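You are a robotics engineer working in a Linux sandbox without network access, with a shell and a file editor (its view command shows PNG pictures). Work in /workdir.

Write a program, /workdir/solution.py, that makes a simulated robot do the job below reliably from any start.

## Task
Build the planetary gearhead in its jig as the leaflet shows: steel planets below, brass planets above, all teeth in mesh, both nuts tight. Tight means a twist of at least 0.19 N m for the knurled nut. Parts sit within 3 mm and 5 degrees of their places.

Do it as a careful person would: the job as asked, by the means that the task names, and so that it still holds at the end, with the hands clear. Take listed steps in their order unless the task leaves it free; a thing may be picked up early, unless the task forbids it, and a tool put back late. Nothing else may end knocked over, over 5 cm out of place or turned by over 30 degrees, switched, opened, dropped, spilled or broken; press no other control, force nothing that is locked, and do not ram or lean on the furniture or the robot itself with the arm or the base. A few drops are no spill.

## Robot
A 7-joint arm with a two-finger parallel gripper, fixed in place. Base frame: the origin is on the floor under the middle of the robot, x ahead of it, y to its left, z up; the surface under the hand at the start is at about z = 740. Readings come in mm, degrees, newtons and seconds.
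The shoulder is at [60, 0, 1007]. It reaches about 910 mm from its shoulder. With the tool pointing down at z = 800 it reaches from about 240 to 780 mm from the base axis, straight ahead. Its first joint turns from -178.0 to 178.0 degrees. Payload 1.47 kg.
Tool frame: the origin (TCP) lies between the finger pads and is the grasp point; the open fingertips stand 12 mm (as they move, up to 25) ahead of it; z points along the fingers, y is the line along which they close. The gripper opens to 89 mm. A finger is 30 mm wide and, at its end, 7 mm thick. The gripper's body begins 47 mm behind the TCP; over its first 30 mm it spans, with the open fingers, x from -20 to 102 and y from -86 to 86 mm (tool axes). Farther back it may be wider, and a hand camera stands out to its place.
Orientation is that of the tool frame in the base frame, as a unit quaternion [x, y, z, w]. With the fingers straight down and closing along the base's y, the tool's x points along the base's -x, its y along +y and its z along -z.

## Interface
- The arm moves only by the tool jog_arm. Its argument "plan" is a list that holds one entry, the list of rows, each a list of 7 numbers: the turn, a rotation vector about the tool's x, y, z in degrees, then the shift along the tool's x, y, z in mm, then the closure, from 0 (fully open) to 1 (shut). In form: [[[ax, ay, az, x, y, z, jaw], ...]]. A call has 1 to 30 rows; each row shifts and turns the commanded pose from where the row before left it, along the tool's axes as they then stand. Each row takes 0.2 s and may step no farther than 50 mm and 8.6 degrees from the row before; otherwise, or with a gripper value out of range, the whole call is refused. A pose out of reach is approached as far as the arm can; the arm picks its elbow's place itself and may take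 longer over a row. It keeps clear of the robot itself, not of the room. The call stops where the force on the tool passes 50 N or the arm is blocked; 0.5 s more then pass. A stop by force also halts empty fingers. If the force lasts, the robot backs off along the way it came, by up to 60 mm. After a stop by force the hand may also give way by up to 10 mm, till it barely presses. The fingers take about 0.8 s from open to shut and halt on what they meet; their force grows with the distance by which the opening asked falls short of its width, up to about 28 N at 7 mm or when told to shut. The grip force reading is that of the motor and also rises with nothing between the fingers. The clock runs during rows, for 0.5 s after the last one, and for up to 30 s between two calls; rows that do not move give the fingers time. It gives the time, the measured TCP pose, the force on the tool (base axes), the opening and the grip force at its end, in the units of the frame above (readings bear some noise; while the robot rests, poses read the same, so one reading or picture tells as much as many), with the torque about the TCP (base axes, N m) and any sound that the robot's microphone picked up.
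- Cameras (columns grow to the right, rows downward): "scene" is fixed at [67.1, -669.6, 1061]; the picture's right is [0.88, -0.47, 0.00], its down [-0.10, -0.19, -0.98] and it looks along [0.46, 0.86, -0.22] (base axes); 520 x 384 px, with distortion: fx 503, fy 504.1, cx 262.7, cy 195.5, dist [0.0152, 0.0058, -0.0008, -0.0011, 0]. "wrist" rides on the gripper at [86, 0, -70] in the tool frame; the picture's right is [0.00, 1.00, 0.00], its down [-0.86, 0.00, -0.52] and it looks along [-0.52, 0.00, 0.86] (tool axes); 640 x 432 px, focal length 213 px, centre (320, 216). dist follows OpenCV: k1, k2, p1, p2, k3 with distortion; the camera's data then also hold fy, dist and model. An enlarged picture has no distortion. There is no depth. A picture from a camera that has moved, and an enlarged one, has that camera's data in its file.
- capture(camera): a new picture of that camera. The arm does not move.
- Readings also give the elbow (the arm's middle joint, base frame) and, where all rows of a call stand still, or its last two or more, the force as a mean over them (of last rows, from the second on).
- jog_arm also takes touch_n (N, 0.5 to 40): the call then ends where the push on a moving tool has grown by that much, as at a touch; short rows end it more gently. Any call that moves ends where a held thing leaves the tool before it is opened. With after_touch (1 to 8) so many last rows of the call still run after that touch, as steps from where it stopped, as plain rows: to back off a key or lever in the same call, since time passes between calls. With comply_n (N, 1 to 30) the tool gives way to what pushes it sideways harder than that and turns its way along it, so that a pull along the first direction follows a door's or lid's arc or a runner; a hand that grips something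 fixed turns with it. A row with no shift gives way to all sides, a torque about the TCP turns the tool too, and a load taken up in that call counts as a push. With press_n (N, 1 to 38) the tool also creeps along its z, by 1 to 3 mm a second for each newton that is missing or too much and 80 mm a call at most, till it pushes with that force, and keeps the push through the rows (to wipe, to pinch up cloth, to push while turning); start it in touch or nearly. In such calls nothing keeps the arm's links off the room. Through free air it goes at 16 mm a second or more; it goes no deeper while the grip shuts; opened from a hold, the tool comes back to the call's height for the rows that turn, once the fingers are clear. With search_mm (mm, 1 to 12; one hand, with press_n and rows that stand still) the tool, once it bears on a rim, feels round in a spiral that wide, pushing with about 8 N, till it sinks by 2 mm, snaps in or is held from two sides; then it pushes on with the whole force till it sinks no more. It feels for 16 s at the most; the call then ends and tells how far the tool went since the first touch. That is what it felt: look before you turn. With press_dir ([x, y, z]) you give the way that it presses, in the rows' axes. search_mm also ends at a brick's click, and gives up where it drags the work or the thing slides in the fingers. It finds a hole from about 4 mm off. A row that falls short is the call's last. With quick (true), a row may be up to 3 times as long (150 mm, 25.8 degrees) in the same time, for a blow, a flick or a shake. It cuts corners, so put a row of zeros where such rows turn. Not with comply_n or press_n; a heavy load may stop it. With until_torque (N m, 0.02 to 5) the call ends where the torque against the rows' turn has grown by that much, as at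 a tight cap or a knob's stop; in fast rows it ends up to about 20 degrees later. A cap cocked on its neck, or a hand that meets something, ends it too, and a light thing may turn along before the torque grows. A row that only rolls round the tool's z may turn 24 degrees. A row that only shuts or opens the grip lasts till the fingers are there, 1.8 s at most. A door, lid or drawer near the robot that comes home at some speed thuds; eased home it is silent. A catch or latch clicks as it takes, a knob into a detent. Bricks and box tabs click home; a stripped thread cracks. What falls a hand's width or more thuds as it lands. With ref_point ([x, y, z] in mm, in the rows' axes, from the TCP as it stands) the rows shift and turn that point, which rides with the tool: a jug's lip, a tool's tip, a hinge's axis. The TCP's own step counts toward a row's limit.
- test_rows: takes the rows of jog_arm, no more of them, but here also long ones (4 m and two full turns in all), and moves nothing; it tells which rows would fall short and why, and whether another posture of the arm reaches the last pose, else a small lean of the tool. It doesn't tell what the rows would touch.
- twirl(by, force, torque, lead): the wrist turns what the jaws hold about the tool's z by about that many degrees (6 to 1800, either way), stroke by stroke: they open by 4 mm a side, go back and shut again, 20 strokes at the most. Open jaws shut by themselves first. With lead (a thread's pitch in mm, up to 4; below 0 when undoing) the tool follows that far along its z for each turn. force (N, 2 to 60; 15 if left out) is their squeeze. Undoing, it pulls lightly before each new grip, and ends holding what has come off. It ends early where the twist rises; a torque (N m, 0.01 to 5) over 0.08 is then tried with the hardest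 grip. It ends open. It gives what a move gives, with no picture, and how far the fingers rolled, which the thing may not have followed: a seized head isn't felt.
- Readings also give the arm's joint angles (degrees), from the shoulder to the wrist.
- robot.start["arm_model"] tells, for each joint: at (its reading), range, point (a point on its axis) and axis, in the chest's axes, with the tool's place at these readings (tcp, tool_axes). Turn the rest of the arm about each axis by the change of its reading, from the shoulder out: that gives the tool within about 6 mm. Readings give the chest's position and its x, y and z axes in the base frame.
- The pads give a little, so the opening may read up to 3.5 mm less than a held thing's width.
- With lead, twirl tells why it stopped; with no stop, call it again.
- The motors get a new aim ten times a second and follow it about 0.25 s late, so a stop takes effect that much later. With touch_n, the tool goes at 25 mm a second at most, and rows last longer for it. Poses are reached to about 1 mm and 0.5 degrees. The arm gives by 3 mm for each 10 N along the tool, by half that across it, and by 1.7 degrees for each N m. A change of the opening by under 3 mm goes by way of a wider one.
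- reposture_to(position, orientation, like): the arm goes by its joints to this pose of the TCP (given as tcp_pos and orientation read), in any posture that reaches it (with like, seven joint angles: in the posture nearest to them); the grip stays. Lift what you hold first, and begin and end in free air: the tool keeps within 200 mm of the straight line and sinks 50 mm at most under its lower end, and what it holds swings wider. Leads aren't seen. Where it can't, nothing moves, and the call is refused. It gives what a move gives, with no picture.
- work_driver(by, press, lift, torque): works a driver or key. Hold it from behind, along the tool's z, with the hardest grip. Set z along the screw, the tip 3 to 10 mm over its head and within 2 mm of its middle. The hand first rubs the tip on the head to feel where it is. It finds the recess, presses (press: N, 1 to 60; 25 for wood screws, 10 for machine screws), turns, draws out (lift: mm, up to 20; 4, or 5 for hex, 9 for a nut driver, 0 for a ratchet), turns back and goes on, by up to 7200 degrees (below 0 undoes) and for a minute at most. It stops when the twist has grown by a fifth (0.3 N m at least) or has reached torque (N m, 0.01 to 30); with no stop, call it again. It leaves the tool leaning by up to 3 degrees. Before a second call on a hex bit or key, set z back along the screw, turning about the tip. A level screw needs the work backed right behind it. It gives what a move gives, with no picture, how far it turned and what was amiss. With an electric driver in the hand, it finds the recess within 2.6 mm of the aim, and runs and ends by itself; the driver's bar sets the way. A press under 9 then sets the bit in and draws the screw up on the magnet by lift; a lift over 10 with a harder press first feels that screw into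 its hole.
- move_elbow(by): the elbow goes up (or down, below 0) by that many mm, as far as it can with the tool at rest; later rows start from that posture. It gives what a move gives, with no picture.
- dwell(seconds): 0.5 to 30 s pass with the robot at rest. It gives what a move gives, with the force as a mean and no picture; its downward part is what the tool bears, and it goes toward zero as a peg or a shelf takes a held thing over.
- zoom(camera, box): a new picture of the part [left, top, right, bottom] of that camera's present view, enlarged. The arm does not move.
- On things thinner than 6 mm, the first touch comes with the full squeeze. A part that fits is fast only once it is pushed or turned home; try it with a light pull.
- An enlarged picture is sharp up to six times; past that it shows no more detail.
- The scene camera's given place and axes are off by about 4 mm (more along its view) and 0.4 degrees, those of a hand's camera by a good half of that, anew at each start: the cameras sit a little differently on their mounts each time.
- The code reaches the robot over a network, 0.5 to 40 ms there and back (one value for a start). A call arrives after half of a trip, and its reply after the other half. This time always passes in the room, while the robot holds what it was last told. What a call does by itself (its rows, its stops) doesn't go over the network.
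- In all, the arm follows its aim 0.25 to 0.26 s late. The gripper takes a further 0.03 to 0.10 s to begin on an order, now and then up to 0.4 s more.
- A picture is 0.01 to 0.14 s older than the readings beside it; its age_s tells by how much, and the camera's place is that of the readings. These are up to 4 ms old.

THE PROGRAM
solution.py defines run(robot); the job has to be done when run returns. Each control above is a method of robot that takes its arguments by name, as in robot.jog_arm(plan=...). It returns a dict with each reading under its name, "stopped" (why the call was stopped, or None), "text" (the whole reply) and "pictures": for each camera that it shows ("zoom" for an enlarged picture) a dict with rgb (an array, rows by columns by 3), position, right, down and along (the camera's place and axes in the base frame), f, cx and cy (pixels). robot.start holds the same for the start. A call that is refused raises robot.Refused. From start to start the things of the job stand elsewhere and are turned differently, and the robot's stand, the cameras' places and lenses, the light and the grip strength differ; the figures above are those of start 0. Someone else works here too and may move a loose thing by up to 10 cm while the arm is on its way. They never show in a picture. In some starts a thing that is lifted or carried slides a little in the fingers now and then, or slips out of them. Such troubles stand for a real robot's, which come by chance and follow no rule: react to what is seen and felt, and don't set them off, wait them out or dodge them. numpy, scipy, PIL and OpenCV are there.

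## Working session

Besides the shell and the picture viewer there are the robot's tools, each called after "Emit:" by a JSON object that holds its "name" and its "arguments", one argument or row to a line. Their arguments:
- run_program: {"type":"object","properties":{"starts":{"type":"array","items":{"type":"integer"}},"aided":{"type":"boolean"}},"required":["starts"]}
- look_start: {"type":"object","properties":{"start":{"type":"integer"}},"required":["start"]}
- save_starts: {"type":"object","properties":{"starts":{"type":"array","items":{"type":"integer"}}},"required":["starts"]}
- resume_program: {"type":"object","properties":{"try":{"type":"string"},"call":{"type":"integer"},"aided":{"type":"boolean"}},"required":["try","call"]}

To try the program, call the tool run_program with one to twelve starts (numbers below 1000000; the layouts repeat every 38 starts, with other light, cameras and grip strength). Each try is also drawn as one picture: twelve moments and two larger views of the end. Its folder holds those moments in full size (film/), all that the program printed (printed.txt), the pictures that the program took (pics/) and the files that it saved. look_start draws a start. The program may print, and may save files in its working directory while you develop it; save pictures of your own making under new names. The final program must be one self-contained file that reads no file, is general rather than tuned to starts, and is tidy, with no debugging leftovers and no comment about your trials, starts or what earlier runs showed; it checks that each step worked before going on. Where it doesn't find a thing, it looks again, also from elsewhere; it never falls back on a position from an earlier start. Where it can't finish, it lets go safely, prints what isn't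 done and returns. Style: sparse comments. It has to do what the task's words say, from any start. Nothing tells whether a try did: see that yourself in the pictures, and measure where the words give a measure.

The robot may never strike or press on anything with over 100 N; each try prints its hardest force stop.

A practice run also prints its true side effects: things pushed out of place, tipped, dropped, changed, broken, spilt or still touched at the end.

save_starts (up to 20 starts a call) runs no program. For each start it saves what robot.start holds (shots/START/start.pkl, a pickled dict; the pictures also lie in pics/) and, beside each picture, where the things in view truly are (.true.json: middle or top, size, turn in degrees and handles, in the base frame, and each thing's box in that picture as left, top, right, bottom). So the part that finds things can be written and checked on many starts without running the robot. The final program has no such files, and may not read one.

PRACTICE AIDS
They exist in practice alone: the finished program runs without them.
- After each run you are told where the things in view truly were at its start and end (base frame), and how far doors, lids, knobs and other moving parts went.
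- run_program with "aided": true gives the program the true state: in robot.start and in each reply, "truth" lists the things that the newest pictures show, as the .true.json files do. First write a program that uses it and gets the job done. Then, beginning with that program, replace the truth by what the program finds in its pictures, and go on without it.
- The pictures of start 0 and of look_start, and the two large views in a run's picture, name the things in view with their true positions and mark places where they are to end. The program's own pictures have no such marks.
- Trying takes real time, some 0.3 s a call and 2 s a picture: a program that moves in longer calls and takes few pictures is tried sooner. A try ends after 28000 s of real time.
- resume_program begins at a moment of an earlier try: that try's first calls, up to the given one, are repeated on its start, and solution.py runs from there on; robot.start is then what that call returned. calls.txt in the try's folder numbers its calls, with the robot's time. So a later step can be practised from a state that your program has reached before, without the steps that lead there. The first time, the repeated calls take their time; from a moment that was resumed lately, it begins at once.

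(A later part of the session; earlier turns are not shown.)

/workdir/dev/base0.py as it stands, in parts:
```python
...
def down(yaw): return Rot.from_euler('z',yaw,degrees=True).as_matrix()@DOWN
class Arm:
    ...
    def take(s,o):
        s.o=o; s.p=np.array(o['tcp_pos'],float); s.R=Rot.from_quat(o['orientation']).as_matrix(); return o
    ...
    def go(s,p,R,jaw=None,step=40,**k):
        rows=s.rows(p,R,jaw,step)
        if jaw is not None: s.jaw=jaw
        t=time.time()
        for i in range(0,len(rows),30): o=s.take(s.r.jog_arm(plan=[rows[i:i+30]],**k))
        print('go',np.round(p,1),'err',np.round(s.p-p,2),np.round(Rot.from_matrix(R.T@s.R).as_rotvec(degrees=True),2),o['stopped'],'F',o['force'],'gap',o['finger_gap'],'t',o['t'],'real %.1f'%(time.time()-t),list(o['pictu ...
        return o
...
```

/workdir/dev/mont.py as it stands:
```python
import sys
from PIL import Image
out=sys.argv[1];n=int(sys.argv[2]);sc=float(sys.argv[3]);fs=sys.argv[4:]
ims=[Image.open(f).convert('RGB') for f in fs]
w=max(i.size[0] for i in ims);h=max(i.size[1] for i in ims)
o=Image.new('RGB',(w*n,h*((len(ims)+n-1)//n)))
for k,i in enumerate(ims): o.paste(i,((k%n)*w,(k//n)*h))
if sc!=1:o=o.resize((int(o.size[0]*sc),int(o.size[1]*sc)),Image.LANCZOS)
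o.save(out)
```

Emit:
{"name": "run_program", "arguments": {
  "starts": [0],
  "aided": true
}}

```text
start 0: the program ran to its end; ended at 57 s after 54 calls; force stops 0; side effects: none; picture: runs/004_start0/film.png
truly, at the start (base frame, mm): output housing middle [394.0, 302.0, 788.0], turned -163.0 degrees; output carrier middle [596.0, 5.0, 772.0], turned -130.0 degrees; middle carrier middle [599.0, -119.0, 756.0], turned -18.0 degrees; sun gear middle [396.0, 119.0, 756.0], turned -110.0 degrees; steel planet gear middle [732.0, 148.0, 746.0], turned -15.0 degrees; steel planet gear middle [704.0, 68.0, 746.0], turned 79.0 degrees; steel planet gear middle [703.0, -39.0, 746.0], turned 6.0 degrees; toothed ring middle [629.0, 120.0, 751.0], turned 81.0 degrees; brass planet gear middle [677.0, -177.0, 746.0], turned -111.0 degrees; brass planet gear middle [562.0, -109.0, 746.0], turned 31.0 degrees; brass planet gear middle [704.0, -132.0, 746.0], turned -23.0 degrees; toothed ring middle [387.0, 17.0, 751.0], turned -75.0 degrees; input cover middle [452.0, -150.0, 746.0], turned -49.0 degrees; knurled nut middle [543.0, -207.0, 750.0], turned 134.0 degrees; knurled nut middle [670.0, -84.0, 750.0], turned 48.0 degrees; carrier stand middle [515.0, 245.0, 752.0], turned -90.0 degrees
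truly, at the end (base frame, mm): output housing middle [394.0, 302.0, 788.0], turned -163.0 degrees; output carrier middle [596.0, 5.0, 772.0], turned -130.0 degrees; middle carrier middle [599.0, -119.0, 756.0], turned -18.0 degrees; sun gear middle [396.0, 119.0, 756.0], turned -110.0 degrees; steel planet gear middle [732.0, 148.0, 746.0], turned -15.0 degrees; steel planet gear middle [704.0, 68.0, 746.0], turned 79.0 degrees; steel planet gear middle [703.0, -39.0, 746.0], turned 6.0 degrees; toothed ring middle [629.0, 120.0, 751.0], turned 81.0 degrees; brass planet gear middle [677.0, -177.0, 746.0], turned -111.0 degrees; brass planet gear middle [562.0, -109.0, 746.0], turned 31.0 degrees; brass planet gear middle [704.0, -132.0, 746.0], turned -23.0 degrees; toothed ring middle [387.0, 17.0, 751.0], turned -75.0 degrees; input cover middle [452.0, -150.0, 746.0], turned -49.0 degrees; knurled nut middle [543.0, -207.0, 750.0], turned 134.0 degrees; knurled nut middle [670.0, -84.0, 750.0], turned 48.0 degrees; carrier stand middle [515.0, 245.0, 752.0], turned -90.0 degrees
   0   0   0   0 -10] {} -> [ 0.37 -0.1  -9.2 ] [-0.08  0.08  0.  ] [450.6  99.9 951.2] 24.5
1 [ 0  0  0  0  0 10] {} -> [ 1.22 -0.71  9.5 ] [ 0.   -0.16 -0.  ] [449.9 101.1 941.7] 25.2
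1 [  0   0   0   0   0 -10] {} -> [-0.53 -0.09 -7.1 ] [-0.    0.16  0.  ] [449.8 100.6 948.8] 25.9
20 [ 0.  0.  0.  0.  0. 10.] {} -> [1.31 0.19 8.3 ] [ 0.   -0.16 -0.  ] [450.  101.9 940.5] 30.4
20 [  0.   0.   0.   0.   0. -10.] {} -> [ -0.24   0.21 -10.2 ] [0. 0. 0.] [450.2 101.7 950.7] 34.9
20 [ 0.  0.  0.  0.  0. 10.] {} -> [-0.95 -0.62 10.4 ] [-0.    0.16  0.  ] [449.6 100.7 940.3] 39.5
20 [  0.   0.   0.   0.   0. -10.] {} -> [  1.69   0.22 -10.  ] [0. 0. 0.] [449.8 102.4 950.3] 44.0
1 [ 0  0  0  0  0 10] {'touch_n': 3} -> [ 0.11 -0.01  8.9 ] [ 0.   -0.16 -0.  ] [449.8 102.5 941.4] 44.9
1 [  0   0   0   0   0 -10] {'touch_n': 3} -> [-0.84 -0.69 -9.8 ] [-0.    0.16  0.  ] [449.1 101.7 951.2] 45.8
1 [ 0  0  0  0  0 10] {'touch_n': 3} -> [ 0.21  0.49 10.  ] [ 0.   -0.16 -0.  ] [449.6 101.9 941.2] 46.7
1 [  0   0   0   0   0 -10] {'touch_n': 3} -> [  0.06  -0.39 -10.  ] [-0.    0.16  0.  ] [449.2 102.  951.2] 47.6
4 [ 0  0  0  0  0 10] {} -> [0.21 0.49 9.2 ] [0. 0. 0.] [449.7 102.2 942. ] 48.9
4 [  0   0   0   0   0 -10] {} -> [-0.61  0.71 -7.8 ] [0. 0. 0.] [450.4 101.6 949.8] 50.2
4 [ 0  0  0  0  0 10] {} -> [-0.29 -0.31  9.5 ] [0. 0. 0.] [450.1 101.3 940.3] 51.5
4 [  0   0   0   0   0 -10] {} -> [  1.18   0.32 -10.4 ] [0. 0. 0.] [450.4 102.5 950.7] 52.9
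1 [0.  0.  0.2 0.  0.  0. ] {} -> [-0.5  0.1  0. ] [ 0.   -0.    0.57] [450.5 102.  950.7] 53.7
1 [0.  0.  0.5 0.  0.  0. ] {} -> [ 0.2 -0.  -0.9] [-0.   -0.16  0.49] [450.5 102.2 951.6] 54.4
1 [0 0 1 0 0 0] {} -> [-0.6  -0.19  0.5 ] [-0.16  0.16  0.89] [450.3 101.6 951.1] 55.3
1 [ 0  0 -1  0  0  0] {} -> [ 0.2  -0.11  0.3 ] [-0.    0.   -1.13] [450.2 101.8 950.8] 56.0
1 [0 0 3 0 0 0] {} -> [-0.2  0.1 -0.2] [ 0.08 -0.09  3.  ] [450.3 101.6 951. ] 56.7
1 [ 0  0 -3  0  0  0] {} -> [ 0.19 -0.11  0.1 ] [-0.08  0.09 -3.  ] [450.2 101.8 950.9] 57.4
dict_keys(['stopped', 'text', 'taken', 'truth', 'pictures'])
[ 451.5  188.7 1020.4] [ 0.9999 -0.0102  0.0024] [-0.0099 -0.8556  0.5175] [-0.0033 -0.5175 -0.8557]
dict_keys(['stopped', 'text', 'taken', 'truth', 'pictures'])
[ 451.5  188.7 1020.4] [ 0.9999 -0.0101  0.0023] [-0.0099 -0.8557  0.5175] [-0.0033 -0.5175 -0.8557]
dict_keys(['stopped', 'text', 'taken', 'truth', 'pictures'])
[ 451.5  188.7 1020.4] [ 0.9999 -0.0101  0.0023] [-0.0099 -0.8557  0.5175] [-0.0033 -0.5175 -0.8557]
```

```bash
cd /workdir; cat $(ls -d runs/* | tail -1)/printed.txt
```

```text
go [450 100 950] err [0.3 1.3 1. ] [-0.08 -0.08  0.  ] None F [0.1, 0.2, 0.1] gap 89.0 t 3.1 real 1.5 []
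[46.2, -13.4, -29.8, 131.9, -7.8, 60.0, -69.1]
1 [0 0 0 0 0 0] {} -> [-0.1 -0.   0. ] [-0.    0.   -0.16] [450.3 101.2 951. ] 3.8
1 [0 0 0 0 0 0] {} -> [-0.   0.1  0. ] [0. 0. 0.] [450.4 101.2 951. ] 4.5
1 [0 0 0 0 0 0] {} -> [ 0.  -0.1 -0. ] [0. 0. 0.] [450.3 101.2 951. ] 5.2
1 [0.  0.  0.  0.1 0.  0. ] {} -> [0. 0. 0.] [0. 0. 0.] [450.3 101.2 951. ] 5.9
1 [0.  0.  0.  0.1 0.  0. ] {} -> [-0.1  0.2  1.1] [ 0.   -0.16 -0.  ] [450.5 101.1 949.9] 6.6
1 [0.  0.  0.  0.1 0.  0. ] {} -> [-0.4 -1.6 -0.1] [-0.    0.16  0.  ] [448.9 100.7 950. ] 7.3
1 [0.  0.  0.  0.2 0.  0. ] {} -> [1.3 0.6 1. ] [ 0.   -0.16 -0.  ] [449.5 102.  949. ] 8.1
1 [0.  0.  0.  0.2 0.  0. ] {} -> [-0.8  1.1  0. ] [-0.    0.16  0.  ] [450.6 101.2 949. ] 8.8
1 [0.  0.  0.  0.3 0.  0. ] {} -> [-0.   0.  -1.1] [0. 0. 0.] [450.6 101.2 950.1] 9.5
1 [0.  0.  0.  0.3 0.  0. ] {} -> [ 0.  -0.2  1.1] [ 0.   -0.16 -0.  ] [450.4 101.2 949. ] 10.2
1 [0.  0.  0.  0.5 0.  0. ] {} -> [ 1.3  -0.4  -0.01] [0. 0. 0.] [450.  102.5 949. ] 10.9
1 [0.  0.  0.  0.5 0.  0. ] {} -> [-0.1 -0.   0. ] [-0.    0.16  0.  ] [450.  102.4 949. ] 11.6
1 [ 0.   0.   0.  -0.5  0.   0. ] {} -> [-0.7  0.8 -1.5] [0. 0. 0.] [450.8 101.7 950.5] 12.3
1 [ 0.   0.   0.  -0.5  0.   0. ] {} -> [-0.1 -0.9  0.5] [ 0.   -0.16 -0.  ] [449.9 101.6 950. ] 13.1
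1 [0 0 0 1 0 0] {} -> [-0.   0.2 -0.1] [-0.    0.16  0.  ] [450.1 101.6 950.1] 13.8
1 [0 0 0 1 0 0] {} -> [ 1.   0.3 -0. ] [ 0.   -0.16 -0.  ] [450.4 102.6 950.1] 14.5
1 [ 0  0  0 -1  0  0] {} -> [-1.4   0.6  -0.19] [-0.    0.16  0.  ] [451.  101.2 950.3] 15.2
1 [ 0  0  0 -1  0  0] {} -> [ 0.1 -0.1 -0. ] [0. 0. 0.] [450.9 101.3 950.3] 15.9
1 [0 0 0 2 0 0] {} -> [ 1.6  -0.49 -1.  ] [0. 0. 0.] [450.4 102.9 951.3] 16.6
1 [ 0  0  0 -2  0  0] {} -> [-1.8   0.49  0.  ] [0. 0. 0.] [450.9 101.1 951.3] 17.3
1 [0 0 0 3 0 0] {} -> [ 3.   -0.79 -0.21] [ 0.   -0.16 -0.  ] [450.1 104.1 951.5] 18.1
1 [ 0  0  0 -3  0  0] {} -> [-3.    0.09  0.21] [-0.    0.16  0.  ] [450.2 101.1 951.3] 18.8
1 [0 0 0 5 0 0] {} -> [ 5.7  -0.68  0.49] [ 0.   -0.16 -0.  ] [449.5 106.8 950.8] 19.5
1 [ 0  0  0 -5  0  0] {} -> [-4.4  -0.81  0.32] [-0.    0.16  0.  ] [448.7 102.4 950.5] 20.2
1 [ 0  0  0 10  0  0] {} -> [9.5  0.53 0.19] [ 0.   -0.16 -0.  ] [449.2 111.9 950.3] 20.9
1 [  0   0   0 -10   0   0] {} -> [-10.4   -0.83  -0.56] [-0.    0.16  0.  ] [448.4 101.5 950.9] 21.6
1 [ 0  0  0 20  0  0] {} -> [20.    1.36 -0.43] [ 0.   -0.16 -0.  ] [449.7 121.5 951.3] 22.3
1 [  0   0   0 -20   0   0] {} -> [-21.3   -0.26  -0.11] [-0.    0.16  0.  ] [449.5 100.2 951.5] 23.1
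1 [ 0  0  0  0  0 10] {} -> [-0.69  1.18  9.5 ] [ 0.08 -0.08 -0.  ] [450.7  99.5 942. ] 23.8
1 [  0   0   0   0   0 -10] {} -> [ 0.37 -0.1  -9.2 ] [-0.08  0.08  0.  ] [450.6  99.9 951.2] 24.5
1 [ 0  0  0  0  0 10] {} -> [ 1.22 -0.71  9.5 ] [ 0.   -0.16 -0.  ] [449.9 101.1 941.7] 25.2
1 [  0   0   0   0   0 -10] {} -> [-0.53 -0.09 -7.1 ] [-0.    0.16  0.  ] [449.8 100.6 948.8] 25.9
20 [ 0.  0.  0.  0.  0. 10.] {} -> [1.31 0.19 8.3 ] [ 0.   -0.16 -0.  ] [450.  101.9 940.5] 30.4
20 [  0.   0.   0.   0.   0. -10.] {} -> [ -0.24   0.21 -10.2 ] [0. 0. 0.] [450.2 101.7 950.7] 34.9
20 [ 0.  0.  0.  0.  0. 10.] {} -> [-0.95 -0.62 10.4 ] [-0.    0.16  0.  ] [449.6 100.7 940.3] 39.5
20 [  0.   0.   0.   0.   0. -10.] {} -> [  1.69   0.22 -10.  ] [0. 0. 0.] [449.8 102.4 950.3] 44.0
1 [ 0  0  0  0  0 10] {'touch_n': 3} -> [ 0.11 -0.01  8.9 ] [ 0.   -0.16 -0.  ] [449.8 102.5 941.4] 44.9
1 [  0   0   0   0   0 -10] {'touch_n': 3} -> [-0.84 -0.69 -9.8 ] [-0.    0.16  0.  ] [449.1 101.7 951.2] 45.8
1 [ 0  0  0  0  0 10] {'touch_n': 3} -> [ 0.21  0.49 10.  ] [ 0.   -0.16 -0.  ] [449.6 101.9 941.2] 46.7
1 [  0   0   0   0   0 -10] {'touch_n': 3} -> [  0.06  -0.39 -10.  ] [-0.    0.16  0.  ] [449.2 102.  951.2] 47.6
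4 [ 0  0  0  0  0 10] {} -> [0.21 0.49 9.2 ] [0. 0. 0.] [449.7 102.2 942. ] 48.9
4 [  0   0   0   0   0 -10] {} -> [-0.61  0.71 -7.8 ] [0. 0. 0.] [450.4 101.6 949.8] 50.2
4 [ 0  0  0  0  0 10] {} -> [-0.29 -0.31  9.5 ] [0. 0. 0.] [450.1 101.3 940.3] 51.5
4 [  0   0   0   0   0 -10] {} -> [  1.18   0.32 -10.4 ] [0. 0. 0.] [450.4 102.5 950.7] 52.9
1 [0.  0.  0.2 0.  0.  0. ] {} -> [-0.5  0.1  0. ] [ 0.   -0.    0.57] [450.5 102.  950.7] 53.7
1 [0.  0.  0.5 0.  0.  0. ] {} -> [ 0.2 -0.  -0.9] [-0.   -0.16  0.49] [450.5 102.2 951.6] 54.4
1 [0 0 1 0 0 0] {} -> [-0.6  -0.19  0.5 ] [-0.16  0.16  0.89] [450.3 101.6 951.1] 55.3
1 [ 0  0 -1  0  0  0] {} -> [ 0.2  -0.11  0.3 ] [-0.    0.   -1.13] [450.2 101.8 950.8] 56.0
1 [0 0 3 0 0 0] {} -> [-0.2  0.1 -0.2] [ 0.08 -0.09  3.  ] [450.3 101.6 951. ] 56.7
1 [ 0  0 -3  0  0  0] {} -> [ 0.19 -0.11  0.1 ] [-0.08  0.09 -3.  ] [450.2 101.8 950.9] 57.4
dict_keys(['stopped', 'text', 'taken', 'truth', 'pictures'])
[ 451.5  188.7 1020.4] [ 0.9999 -0.0102  0.0024] [-0.0099 -0.8556  0.5175] [-0.0033 -0.5175 -0.8557]
dict_keys(['stopped', 'text', 'taken', 'truth', 'pictures'])
[ 451.5  188.7 1020.4] [ 0.9999 -0.0101  0.0023] [-0.0099 -0.8557  0.5175] [-0.0033 -0.5175 -0.8557]
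dict_keys(['stopped', 'text', 'taken', 'truth', 'pictures'])
[ 451.5  188.7 1020.4] [ 0.9999 -0.0101  0.0023] [-0.0099 -0.8557  0.5175] [-0.0033 -0.5175 -0.8557]
```

```bash
cd /workdir; cat >> dev/base0.py <<'E'
CAM=np.array([86.,0,-70])
LOG=[]
def shot(a,P,half,tag):
    c=a.r.capture(camera='wrist')['pictures']['wrist'] if not hasattr(a,'mount') else None
    if c is not None:
        a.mount=(a.R.T@(c['position']-a.p),a.R.T@np.array([c['right'],c['down'],c['along']]).T)
    pos=a.p+a.R@a.mount[0];M=a.R@a.mount[1]
    d=M.T@(np.array(P)-pos);f=212.9
    u=320+f*d[0]/d[2];v=216+f*d[1]/d[2]
    hv=max(half*f/d[2],36);hu=hv*640/432
    u=np.clip(u,hu,640-hu);v=np.clip(v,hv,432-hv)
    o=a.r.zoom(camera='wrist',box=[int(round(x)) for x in (u-hu,v-hv,u+hu,v+hv)])
    LOG.append(dict(tag=tag,pic=o['pictures']['zoom'],p=a.p.copy(),R=a.R.copy(),q=a.o['orientation'],P=np.array(P),joints=a.o['joint angles']))
    return o
def save(): pickle.dump(LOG,open('log.pkl','wb'))
E
cat dev/base0.py > solution.py; cat >> solution.py <<'E'
def run(robot):
    a=Arm(robot)
    T=robot.start['truth']
    R=down(-90)
    a.go(a.p,R)
    P=np.array([452,-150,752.])
    a.go(P+[0,0,190]-R@CAM,R)
    for i in range(14):
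        shot(a,P,20,'jit')
        a.take(robot.jog_arm(plan=[[[0,0,0,0.3*(-1)**i,0,0,0]]]))
    seen=set()
    L=[(t['name'],np.array([*t['centre'][:2],t['foot_top_z'][1] if t['name']!='output housing' else 764]),t['size'][0]/2) for t in T]+[('jig',np.array([515,45,780.]),60)]
    for n,P,h in L:
        if n in seen: continue
        seen.add(n)
        for off in ([0,0],[0,-90],[0,130]):
            a.go(np.array([P[0]+off[0],P[1]+off[1],950])-R@CAM,R)
            shot(a,P,h*1.1,n)
    save()
E
```

```text
(no output)
```

Emit:
{"name": "run_program", "arguments": {
  "starts": [0],
  "aided": true
}}

```text
start 0: the program ran to its end; ended at 83 s after 97 calls; force stops 0; side effects: none; picture: runs/005_start0/film.png
truly, at the start (base frame, mm): output housing middle [394.0, 302.0, 788.0], turned -163.0 degrees; output carrier middle [596.0, 5.0, 772.0], turned -130.0 degrees; middle carrier middle [599.0, -119.0, 756.0], turned -18.0 degrees; sun gear middle [396.0, 119.0, 756.0], turned -110.0 degrees; steel planet gear middle [732.0, 148.0, 746.0], turned -15.0 degrees; steel planet gear middle [704.0, 68.0, 746.0], turned 79.0 degrees; steel planet gear middle [703.0, -39.0, 746.0], turned 6.0 degrees; toothed ring middle [629.0, 120.0, 751.0], turned 81.0 degrees; brass planet gear middle [677.0, -177.0, 746.0], turned -111.0 degrees; brass planet gear middle [562.0, -109.0, 746.0], turned 31.0 degrees; brass planet gear middle [704.0, -132.0, 746.0], turned -23.0 degrees; toothed ring middle [387.0, 17.0, 751.0], turned -75.0 degrees; input cover middle [452.0, -150.0, 746.0], turned -49.0 degrees; knurled nut middle [543.0, -207.0, 750.0], turned 134.0 degrees; knurled nut middle [670.0, -84.0, 750.0], turned 48.0 degrees;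 carrier stand middle [515.0, 245.0, 752.0], turned -90.0 degrees
truly, at the end (base frame, mm): output housing middle [394.0, 302.0, 788.0], turned -163.0 degrees; output carrier middle [596.0, 5.0, 772.0], turned -130.0 degrees; middle carrier middle [599.0, -119.0, 756.0], turned -18.0 degrees; sun gear middle [396.0, 119.0, 756.0], turned -110.0 degrees; steel planet gear middle [732.0, 148.0, 746.0], turned -15.0 degrees; steel planet gear middle [704.0, 68.0, 746.0], turned 79.0 degrees; steel planet gear middle [703.0, -39.0, 746.0], turned 6.0 degrees; toothed ring middle [629.0, 120.0, 751.0], turned 81.0 degrees; brass planet gear middle [677.0, -177.0, 746.0], turned -111.0 degrees; brass planet gear middle [562.0, -109.0, 746.0], turned 31.0 degrees; brass planet gear middle [704.0, -132.0, 746.0], turned -23.0 degrees; toothed ring middle [387.0, 17.0, 751.0], turned -75.0 degrees; input cover middle [452.0, -150.0, 746.0], turned -49.0 degrees; knurled nut middle [543.0, -207.0, 750.0], turned 134.0 degrees; knurled nut middle [670.0, -84.0, 750.0], turned 48.0 degrees; carrier stand middle [515.0, 245.0, 752.0], turned -90.0 degrees
6. 163. 880.] err [-0.1  2.8 -0.1] [ 0.08 -0.24 -0.16] None F [-0.7, -0.8, 0.4] gap 89.0 t 41.5 real 1.2 []
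go [732.  62. 880.] err [ 2.7 -1.9  0.9] [ 0.08 -0.08 -0.16] None F [-0.3, 0.7, -0.6] gap 89.0 t 44.6 real 1.8 []
go [732. -28. 880.] err [-3.   1.2 -1.6] [ 0.    0.   -0.32] None F [0.0, 0.1, 0.8] gap 89.0 t 45.7 real 0.9 []
go [732. 192. 880.] err [ 5.  -1.  -0.1] [-0.08 -0.08  0.49] None F [-0.3, -0.5, 0.3] gap 89.0 t 47.4 real 1.2 []
go [629.  34. 880.] err [-4.7  1.1 -3.6] [-0.16  0.16 -0.16] None F [-0.9, 0.4, 0.0] gap 89.0 t 49.7 real 1.4 []
go [629. -56. 880.] err [ 0.5 -0.1  0.3] [-0.08  0.08  0.  ] None F [-0.1, 0.2, -0.3] gap 89.0 t 51.0 real 0.9 []
go [629. 164. 880.] err [3.2 1.6 0.8] [0.24 0.08 0.16] None F [-1.1, 0.0, -0.6] gap 89.0 t 52.9 real 1.2 []
go [ 677. -263.  880.] err [1.  0.4 2.4] [-0.16 -0.   -0.08] None F [0.0, 0.3, 0.1] gap 89.0 t 56.4 real 2.1 []
go [ 677. -353.  880.] err [-0.2 -2.8 -0.9] [ 0.24 -0.08  0.16] None F [0.0, -0.5, -1.3] gap 89.0 t 57.6 real 0.9 []
go [ 677. -133.  880.] err [-3.9  1.1  0.7] [-0.08 -0.24  0.08] None F [0.2, -0.2, -0.1] gap 89.0 t 59.4 real 1.2 []
go [ 452. -236.  880.] err [ 0.5 -1.1  1.7] [-0.08 -0.08 -0.16] None F [0.4, -0.4, 0.4] gap 89.0 t 62.0 real 1.7 []
go [ 452. -326.  880.] err [ 1.3 -0.9  0.7] [-0.08  0.08 -0.08] None F [0.5, 0.4, 1.2] gap 89.0 t 63.9 real 1.3 []
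go [ 452. -106.  880.] err [ 1.5 -1.4 -1.8] [-0.08  0.08 -0.08] None F [0.1, -0.3, -0.2] gap 89.0 t 66.4 real 1.6 []
go [ 543. -293.  880.] err [-1.2  1.7 -2.9] [ 0.08  0.24 -0.16] None F [0.4, 0.3, -1.0] gap 89.0 t 68.1 real 1.2 []
go [ 543. -383.  880.] err [0.1 0.8 1.1] [-0.    0.16  0.16] None F [0.8, 0.6, 0.1] gap 89.0 t 69.2 real 0.9 []
go [ 543. -163.  880.] err [-1.5 -3.8 -0.6] [ 0.   -0.32  0.16] None F [-0.2, 0.4, 0.3] gap 89.0 t 71.1 real 1.4 []
go [515. 159. 880.] err [0.6 2.5 0.2] [-0.08 -0.08 -0.16] None F [1.1, -1.0, 1.1] gap 89.0 t 73.5 real 1.5 []
go [515.  69. 880.] err [-1.4  1.   1.1] [-0.08  0.08 -0.16] None F [-0.2, -0.1, -0.9] gap 89.0 t 74.6 real 0.9 []
go [515. 289. 880.] err [ 1.9 -0.6  0.4] [ 0.   -0.16  0.4 ] None F [0.2, 0.3, 0.3] gap 89.0 t 76.3 real 1.2 []
go [515. -41. 880.] err [-2.1  0.4  1.3] [ 0.24  0.41 -0.32] None F [0.0, -0.1, 0.4] gap 89.0 t 79.4 real 1.9 []
go [ 515. -131.  880.] err [ 1.4 -1.1 -2.6] [ 0.08 -0.24  0.16] None F [-0.2, -1.1, 0.4] gap 89.0 t 80.7 real 0.9 []
go [515.  89. 880.] err [-1.7  1.4  0.5] [ 0.   -0.16  0.08] None F [0.8, 0.1, 0.3] gap 89.0 t 83.2 real 1.6 []
```

```bash
cd /workdir; ls runs/005_start0; cat > /tmp/j.py <<'E'
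import pickle,numpy as np,cv2
L=pickle.load(open('runs/005_start0/log.pkl','rb'))
np.set_printoptions(precision=3,suppress=True,linewidth=200)
def rect(c,P,half,res):
    n=int(2*half/res); g=(np.arange(n)-(n-1)/2)*res
    X,Y=np.meshgrid(g,-g)
    W=np.stack([X+P[0],Y+P[1],0*X+P[2]],-1)-c['position']
    z=W@c['along'];u=c['cx']+c['f']*(W@c['right'])/z;v=c['cy']+c['f']*(W@c['down'])/z
    return cv2.remap(c['rgb'],u.astype('f4'),v.astype('f4'),cv2.INTER_CUBIC)
ref=None
for e in L[:14]:
    c=e['pic']; im=cv2.cvtColor(rect(c,e['P'],18,.1),cv2.COLOR_RGB2GRAY).astype('f4')
    if ref is None: ref=im
    W=np.eye(2,3,dtype='f4'); cv2.findTransformECC(ref,im,W,cv2.MOTION_TRANSLATION)
    M=np.array([c['right'],c['down'],c['along']]).T
    print(e['p'],c['position'],e['q'],'shift in world',W[:,2]*.1*[1,-1],e['R'].T@(c['position']-e['p']),c['f'],c['cx'],c['cy'],e['joints'])
ims=[e['pic']['rgb'][:,104:536] for e in L[14:]]
for k in range(0,len(ims),12):
    o=np.zeros((432*3,432*4,3),np.uint8)
    for j,im in enumerate(ims[k:k+12]): o[(j%3)*432:(j%3+1)*432,(j//3)*432:(j//3+1)*432]=im
    cv2.imwrite(f'/tmp/m{k//12}.png',(255*(o[...,::-1]/255)**.7).astype('u1'))
E
python3 /tmp/j.py
```

```text
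calls.txt
film
film.png
log.pkl
pics
printed.txt
solution.py
[ 455.5 -236.2  870.1] [ 455.7 -149.5  940. ] [0.706, 0.708, 0.0, -0.001] shift in world [-0. -0.] [ 86.798   0.347 -69.778] 1273.6 346.9 975.6 [34.8, 14.6, -67.7, 126.7, 18.0, 49.2, -134.3]
[ 455.2 -236.   870.8] [ 455.3 -149.6  941.1] [0.706, 0.708, 0.001, -0.001] shift in world [-0.106 -0.163] [ 86.598   0.345 -70.055] 1273.6 346.9 975.6 [35.0, 14.4, -67.9, 126.7, 17.7, 49.2, -134.1]
[ 453.9 -236.2  871. ] [ 454.2 -149.9  940.9] [0.706, 0.708, 0.001, -0.001] shift in world [ 0.091 -0.2  ] [ 86.496   0.544 -69.656] 1273.6 335.0 975.6 [35.2, 14.1, -68.1, 126.9, 17.5, 49.1, -134.1]
[ 454.  -236.3  871.1] [ 454.3 -149.9  940.9] [0.706, 0.708, 0.001, -0.001] shift in world [ 0.088 -0.184] [ 86.596   0.545 -69.555] 1273.6 335.0 975.6 [35.2, 14.1, -68.1, 126.9, 17.5, 49.2, -134.1]
[ 453.1 -235.7  871. ] [ 453.4 -149.1  940.8] [0.706, 0.708, 0.001, -0.001] shift in world [0.107 0.052] [ 86.796   0.545 -69.555] 1273.6 329.0 969.6 [35.5, 13.8, -68.3, 127.2, 17.2, 49.0, -133.9]
[ 452.2 -235.7  869.9] [ 452.7 -148.9  939.8] [0.707, 0.708, 0.001, -0.001] shift in world [ 0.148 -0.103] [ 86.996   0.623 -69.654] 1273.6 323.0 969.6 [35.6, 13.7, -68.4, 127.4, 17.1, 48.8, -133.8]
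[ 452.1 -235.6  869.9] [ 452.6 -148.8  939.8] [0.707, 0.708, 0.001, -0.001] shift in world [ 0.085 -0.12 ] [ 86.996   0.623 -69.654] 1273.6 323.0 969.6 [35.6, 13.7, -68.4, 127.4, 17.1, 48.8, -133.8]
[ 453.1 -236.   869.5] [ 453.3 -149.3  939.9] [0.707, 0.708, 0.0, -0.001] shift in world [-0.077 -0.039] [ 86.799   0.223 -70.278] 1273.6 329.0 975.6 [35.3, 14.0, -68.1, 127.2, 17.3, 48.9, -134.0]
[ 453.2 -236.   869.7] [ 453.3 -149.3  940. ] [0.707, 0.708, 0.001, -0.001] shift in world [-0.078 -0.157] [ 86.898   0.223 -70.055] 1277.6 332.0 978.0 [35.3, 14.0, -68.1, 127.2, 17.3, 48.9, -134.0]
[ 453.2 -235.9  869.7] [ 453.3 -149.3  940. ] [0.707, 0.708, 0.001, -0.001] shift in world [-0.061 -0.163] [ 86.798   0.223 -70.055] 1277.6 332.0 972.0 [35.3, 14.0, -68.1, 127.2, 17.3, 48.9, -134.0]
[ 452.3 -235.5  869.8] [ 452.7 -148.7  939.9] [0.706, 0.708, 0.001, -0.001] shift in world [0.186 0.107] [ 86.996   0.646 -69.854] 1273.6 323.0 969.6 [35.6, 13.7, -68.3, 127.4, 17.0, 48.8, -133.8]
[ 452.2 -235.5  869.7] [ 452.6 -148.7  939.9] [0.706, 0.708, 0.001, -0.001] shift in world [ 0.163 -0.016] [ 86.997   0.646 -69.954] 1273.6 323.0 969.6 [35.6, 13.7, -68.3, 127.4, 17.0, 48.8, -133.8]
[ 453.  -235.7  870.8] [ 453.4 -149.3  940.9] [0.706, 0.708, 0.001, -0.001] shift in world [ 0.069 -0.11 ] [ 86.596   0.645 -69.855] 1273.6 329.0 969.6 [35.4, 13.8, -68.2, 127.2, 17.1, 49.0, -133.8]
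[ 452.3 -235.3  870.7] [ 452.4 -148.7  940.9] [0.706, 0.708, 0.001, -0.001] shift in world [-0.01  -0.043] [ 86.798   0.345 -69.955] 1273.6 323.0 963.7 [35.7, 13.5, -68.5, 127.4, 16.8, 48.9, -133.6]
```

View /tmp/m0.png

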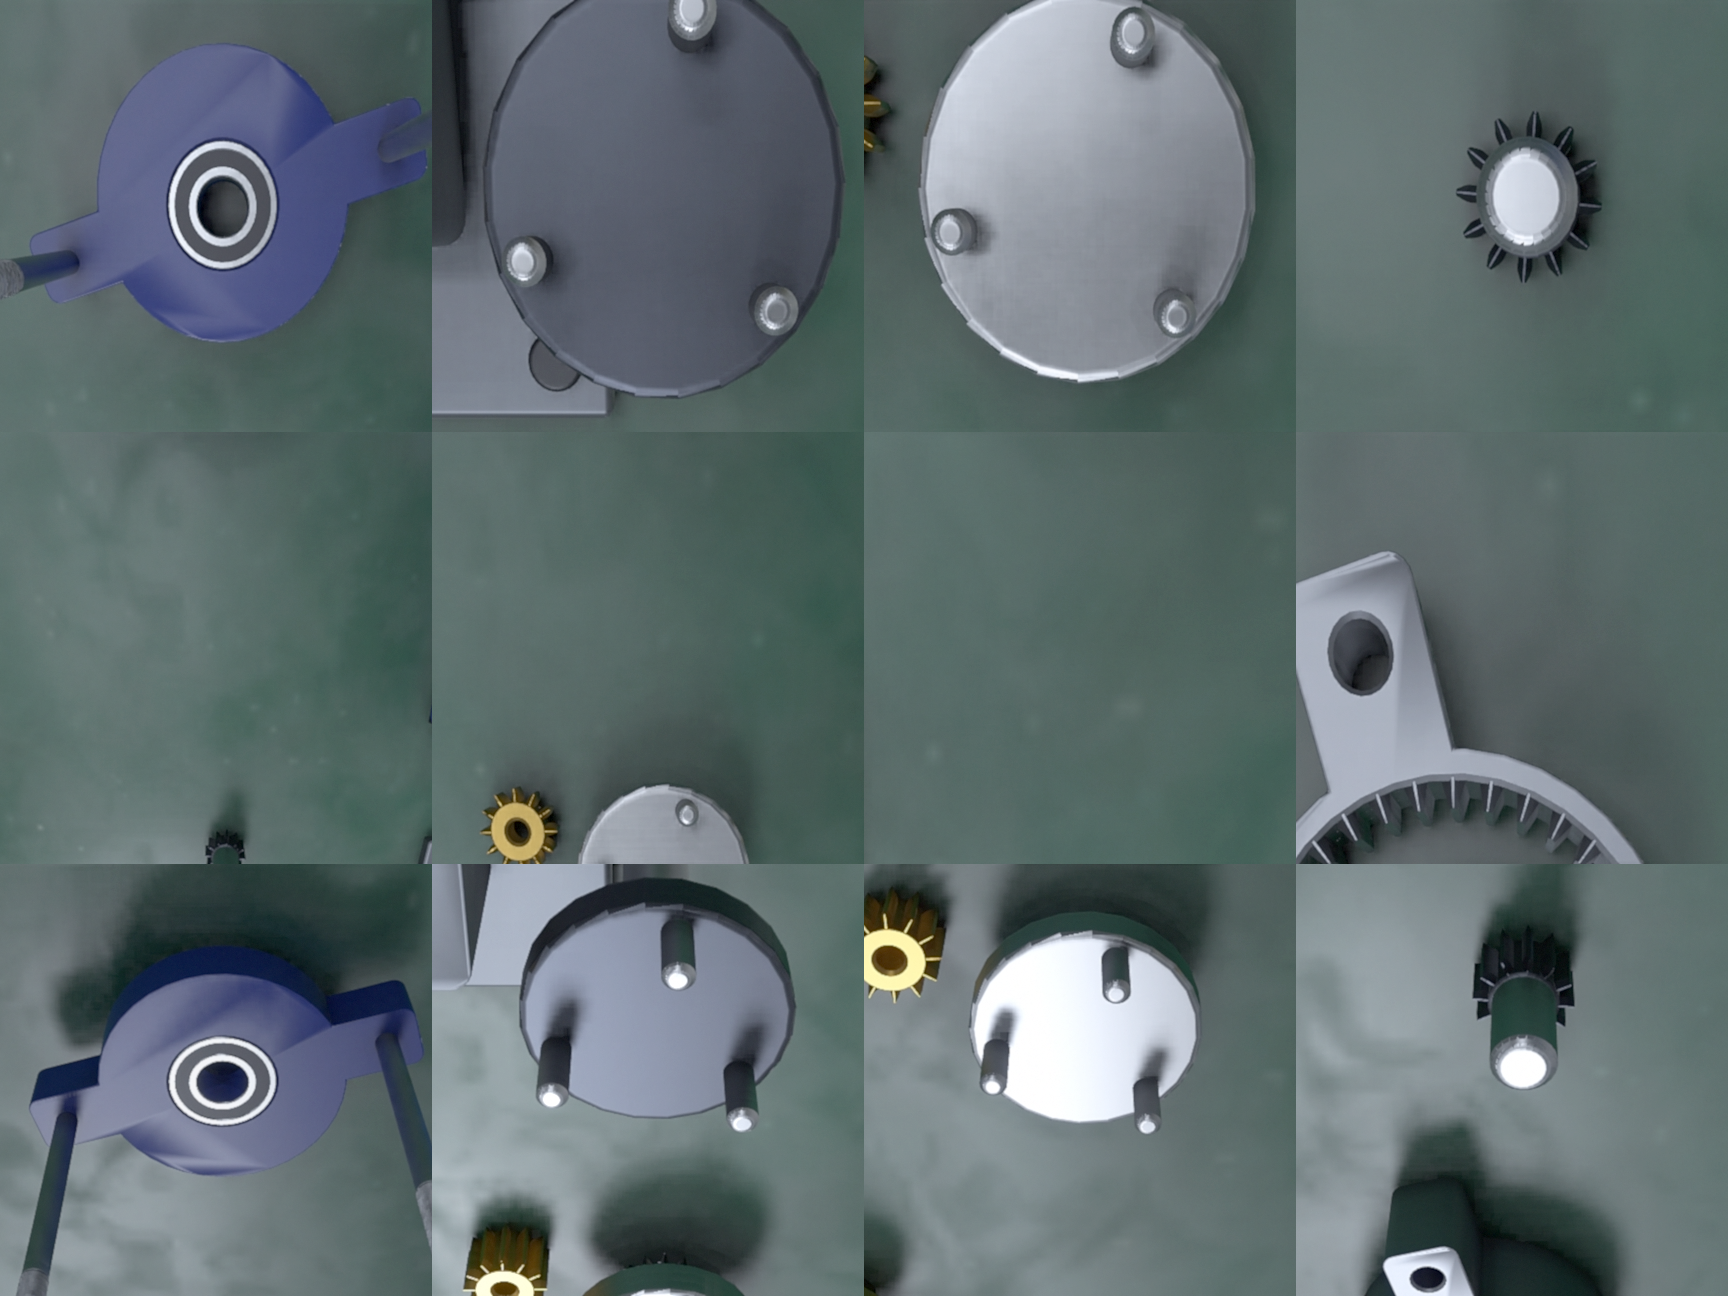

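View /tmp/m1.png

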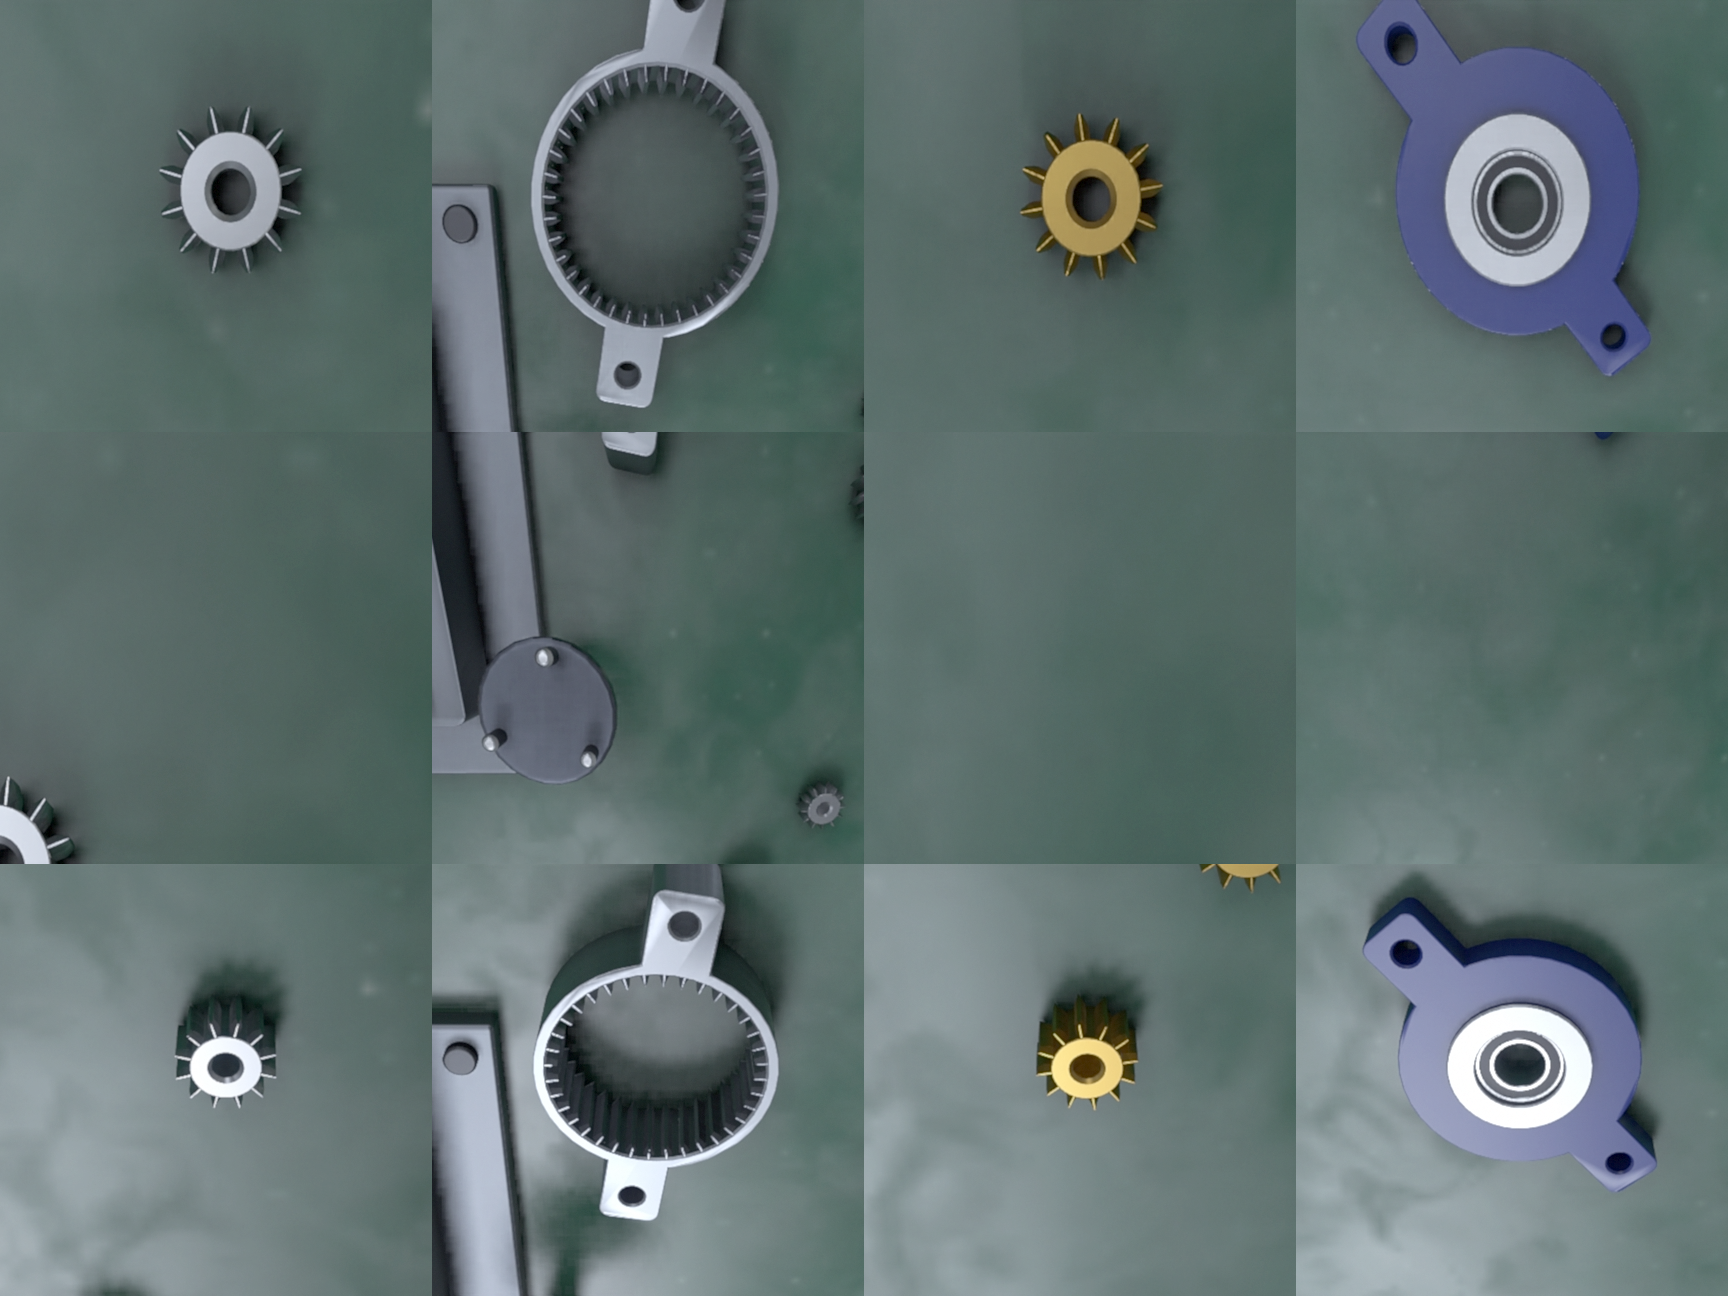

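View /tmp/m2.png

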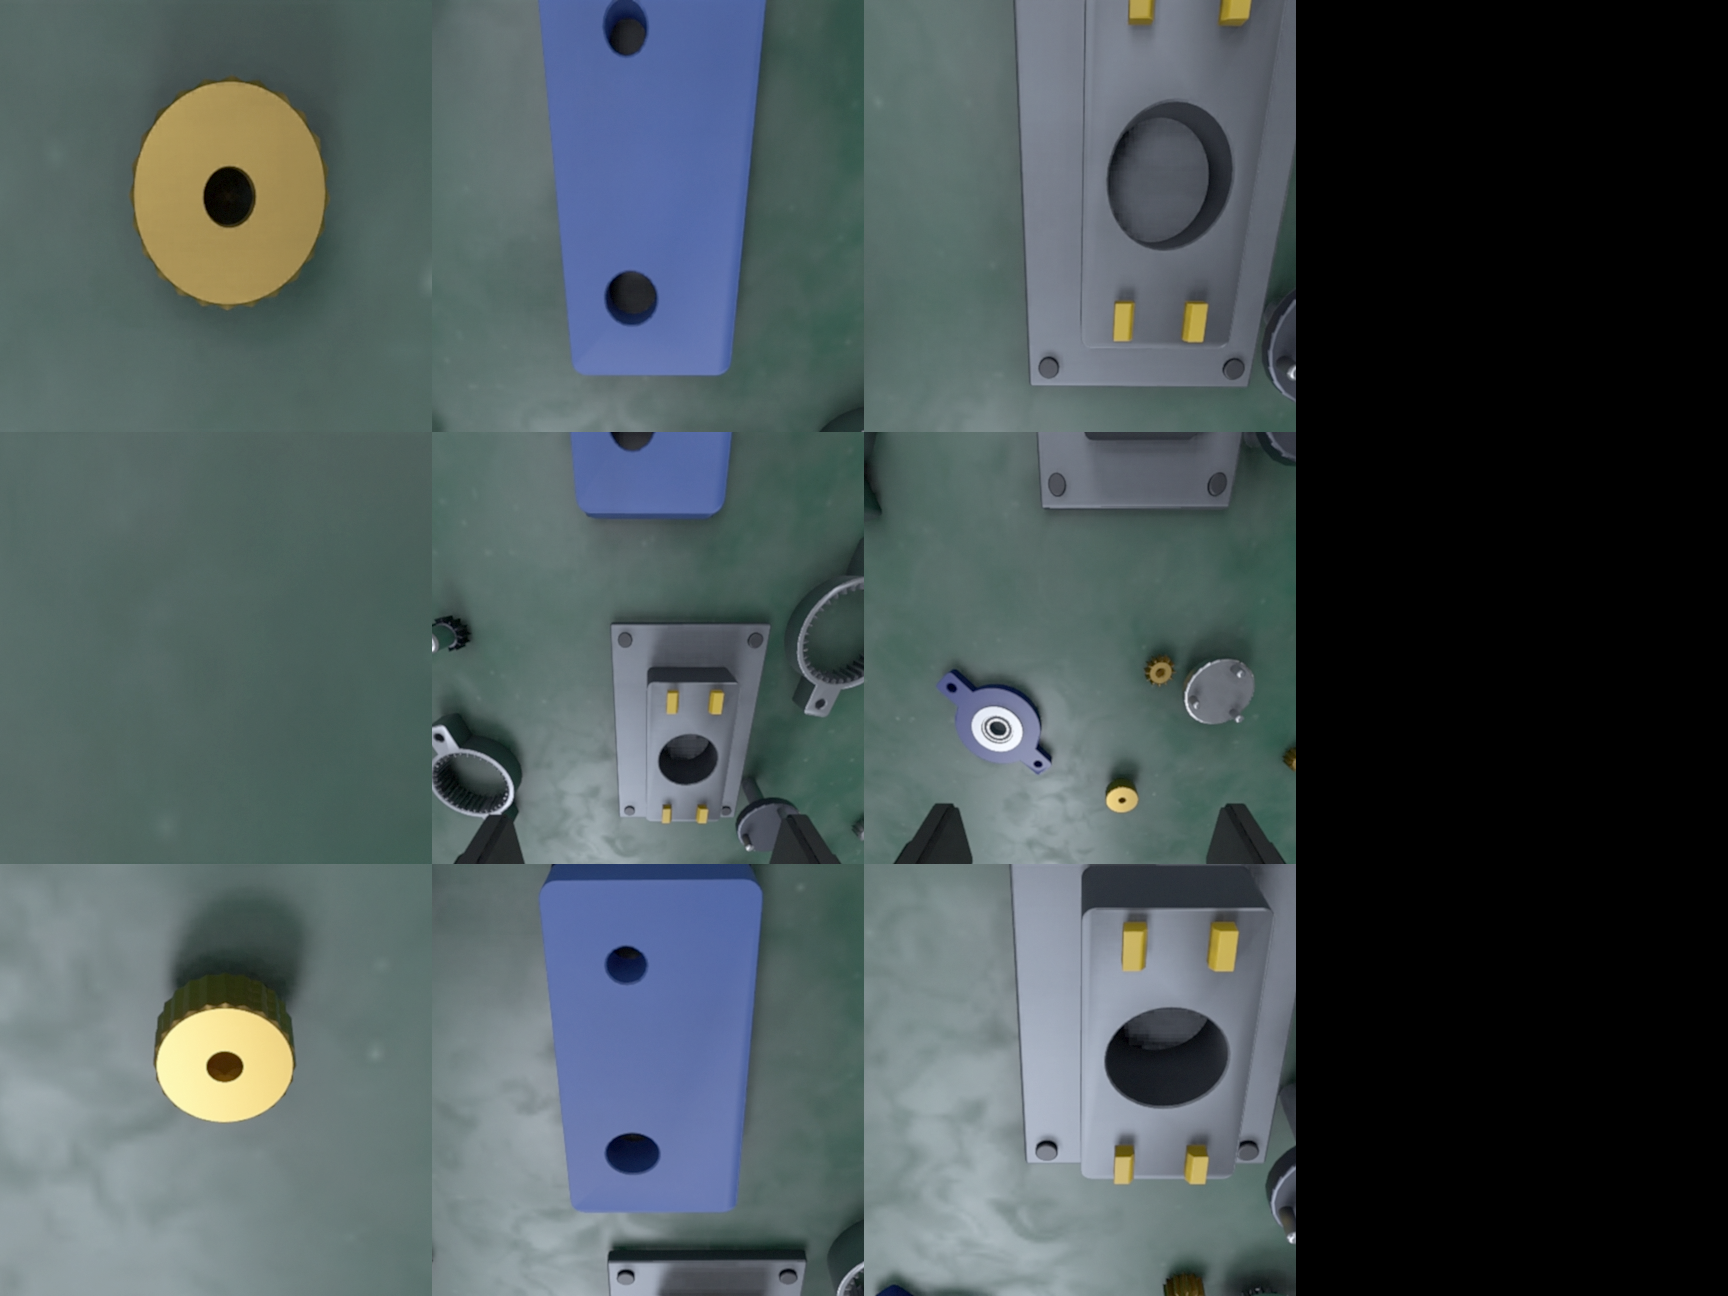

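```bash
cd /workdir
cat dev/base0.py > solution.py; cat >> solution.py <<'E'
def run(robot):
    a=Arm(robot)
    a.take(robot.reposture_to(position=[515,0,950],orientation=list(Rot.from_matrix(down(-90)).as_quat()),like=[0,0,0,110,0,70,-90]))
    print(a.o['text'])
    cp=np.array([515,0,950.]);cR=down(-90)
    def j(rows,tag='',**k):
        nonlocal cp,cR
        o=a.take(robot.jog_arm(plan=[[list(map(float,r)) for r in rows]],**k))
        for r in rows:
            cp=cp+cR@np.array(r[3:6]);cR=cR@Rot.from_rotvec(r[:3],degrees=True).as_matrix()
        print(tag,len(rows),np.round(np.sum(rows,0)[3:6],2),k,'err',np.round(a.p-cp,1),o['joint angles'])
    Z=[0]*7
    for i in range(10): j([[0,0,0,0,0,0.02,0]])
    for i in range(10): j([[0,0,0,0,0,1,0]])
    for i in range(3): j([[0,0,0,0,0,0,0.2*(i%2)]])
    for i in range(6): j([[0,0,0,0,0,1,0]],comply_n=2)
    for i in range(6): j([[0,0,0,0,0,1,0]],touch_n=2)
    for i in range(4):
        j([[0,0,0,40*(-1)**i,0,0,0]]*5)
        j([Z]);j([[0,0,0,0,0,0.05,0]]);j([[0,0,0,0,0,0.05,0]])
    for i in range(3):
        j([Z],press_n=2)
    P=np.array([452,-150,752.])
    for Q,h,n in ((P,35,'cover'),(np.array([515,45,780.]),65,'jig')):
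      for yaw,hh,off,tilt in ((-90,200,0,0),(-90,200,110,0),(-30,200,0,0),(-150,220,60,0),(-200,200,0,0),(-270,200,0,0),(-270,200,110,0),(-270,300,60,0),(-270,200,60,25),(-180,200,60,-20),(-90,200,60,-25)):
        R=down(yaw)
        c=Q+[0,0,hh]+R@[off,0,0]
        Rt=R@Rot.from_euler('x',tilt,degrees=True).as_matrix()
        c=Q+Rt@R.T@(c-Q)
        a.go(c-Rt@CAM,Rt)
        shot(a,Q,h,n)
    save()
E
```

```text
(no output)
```

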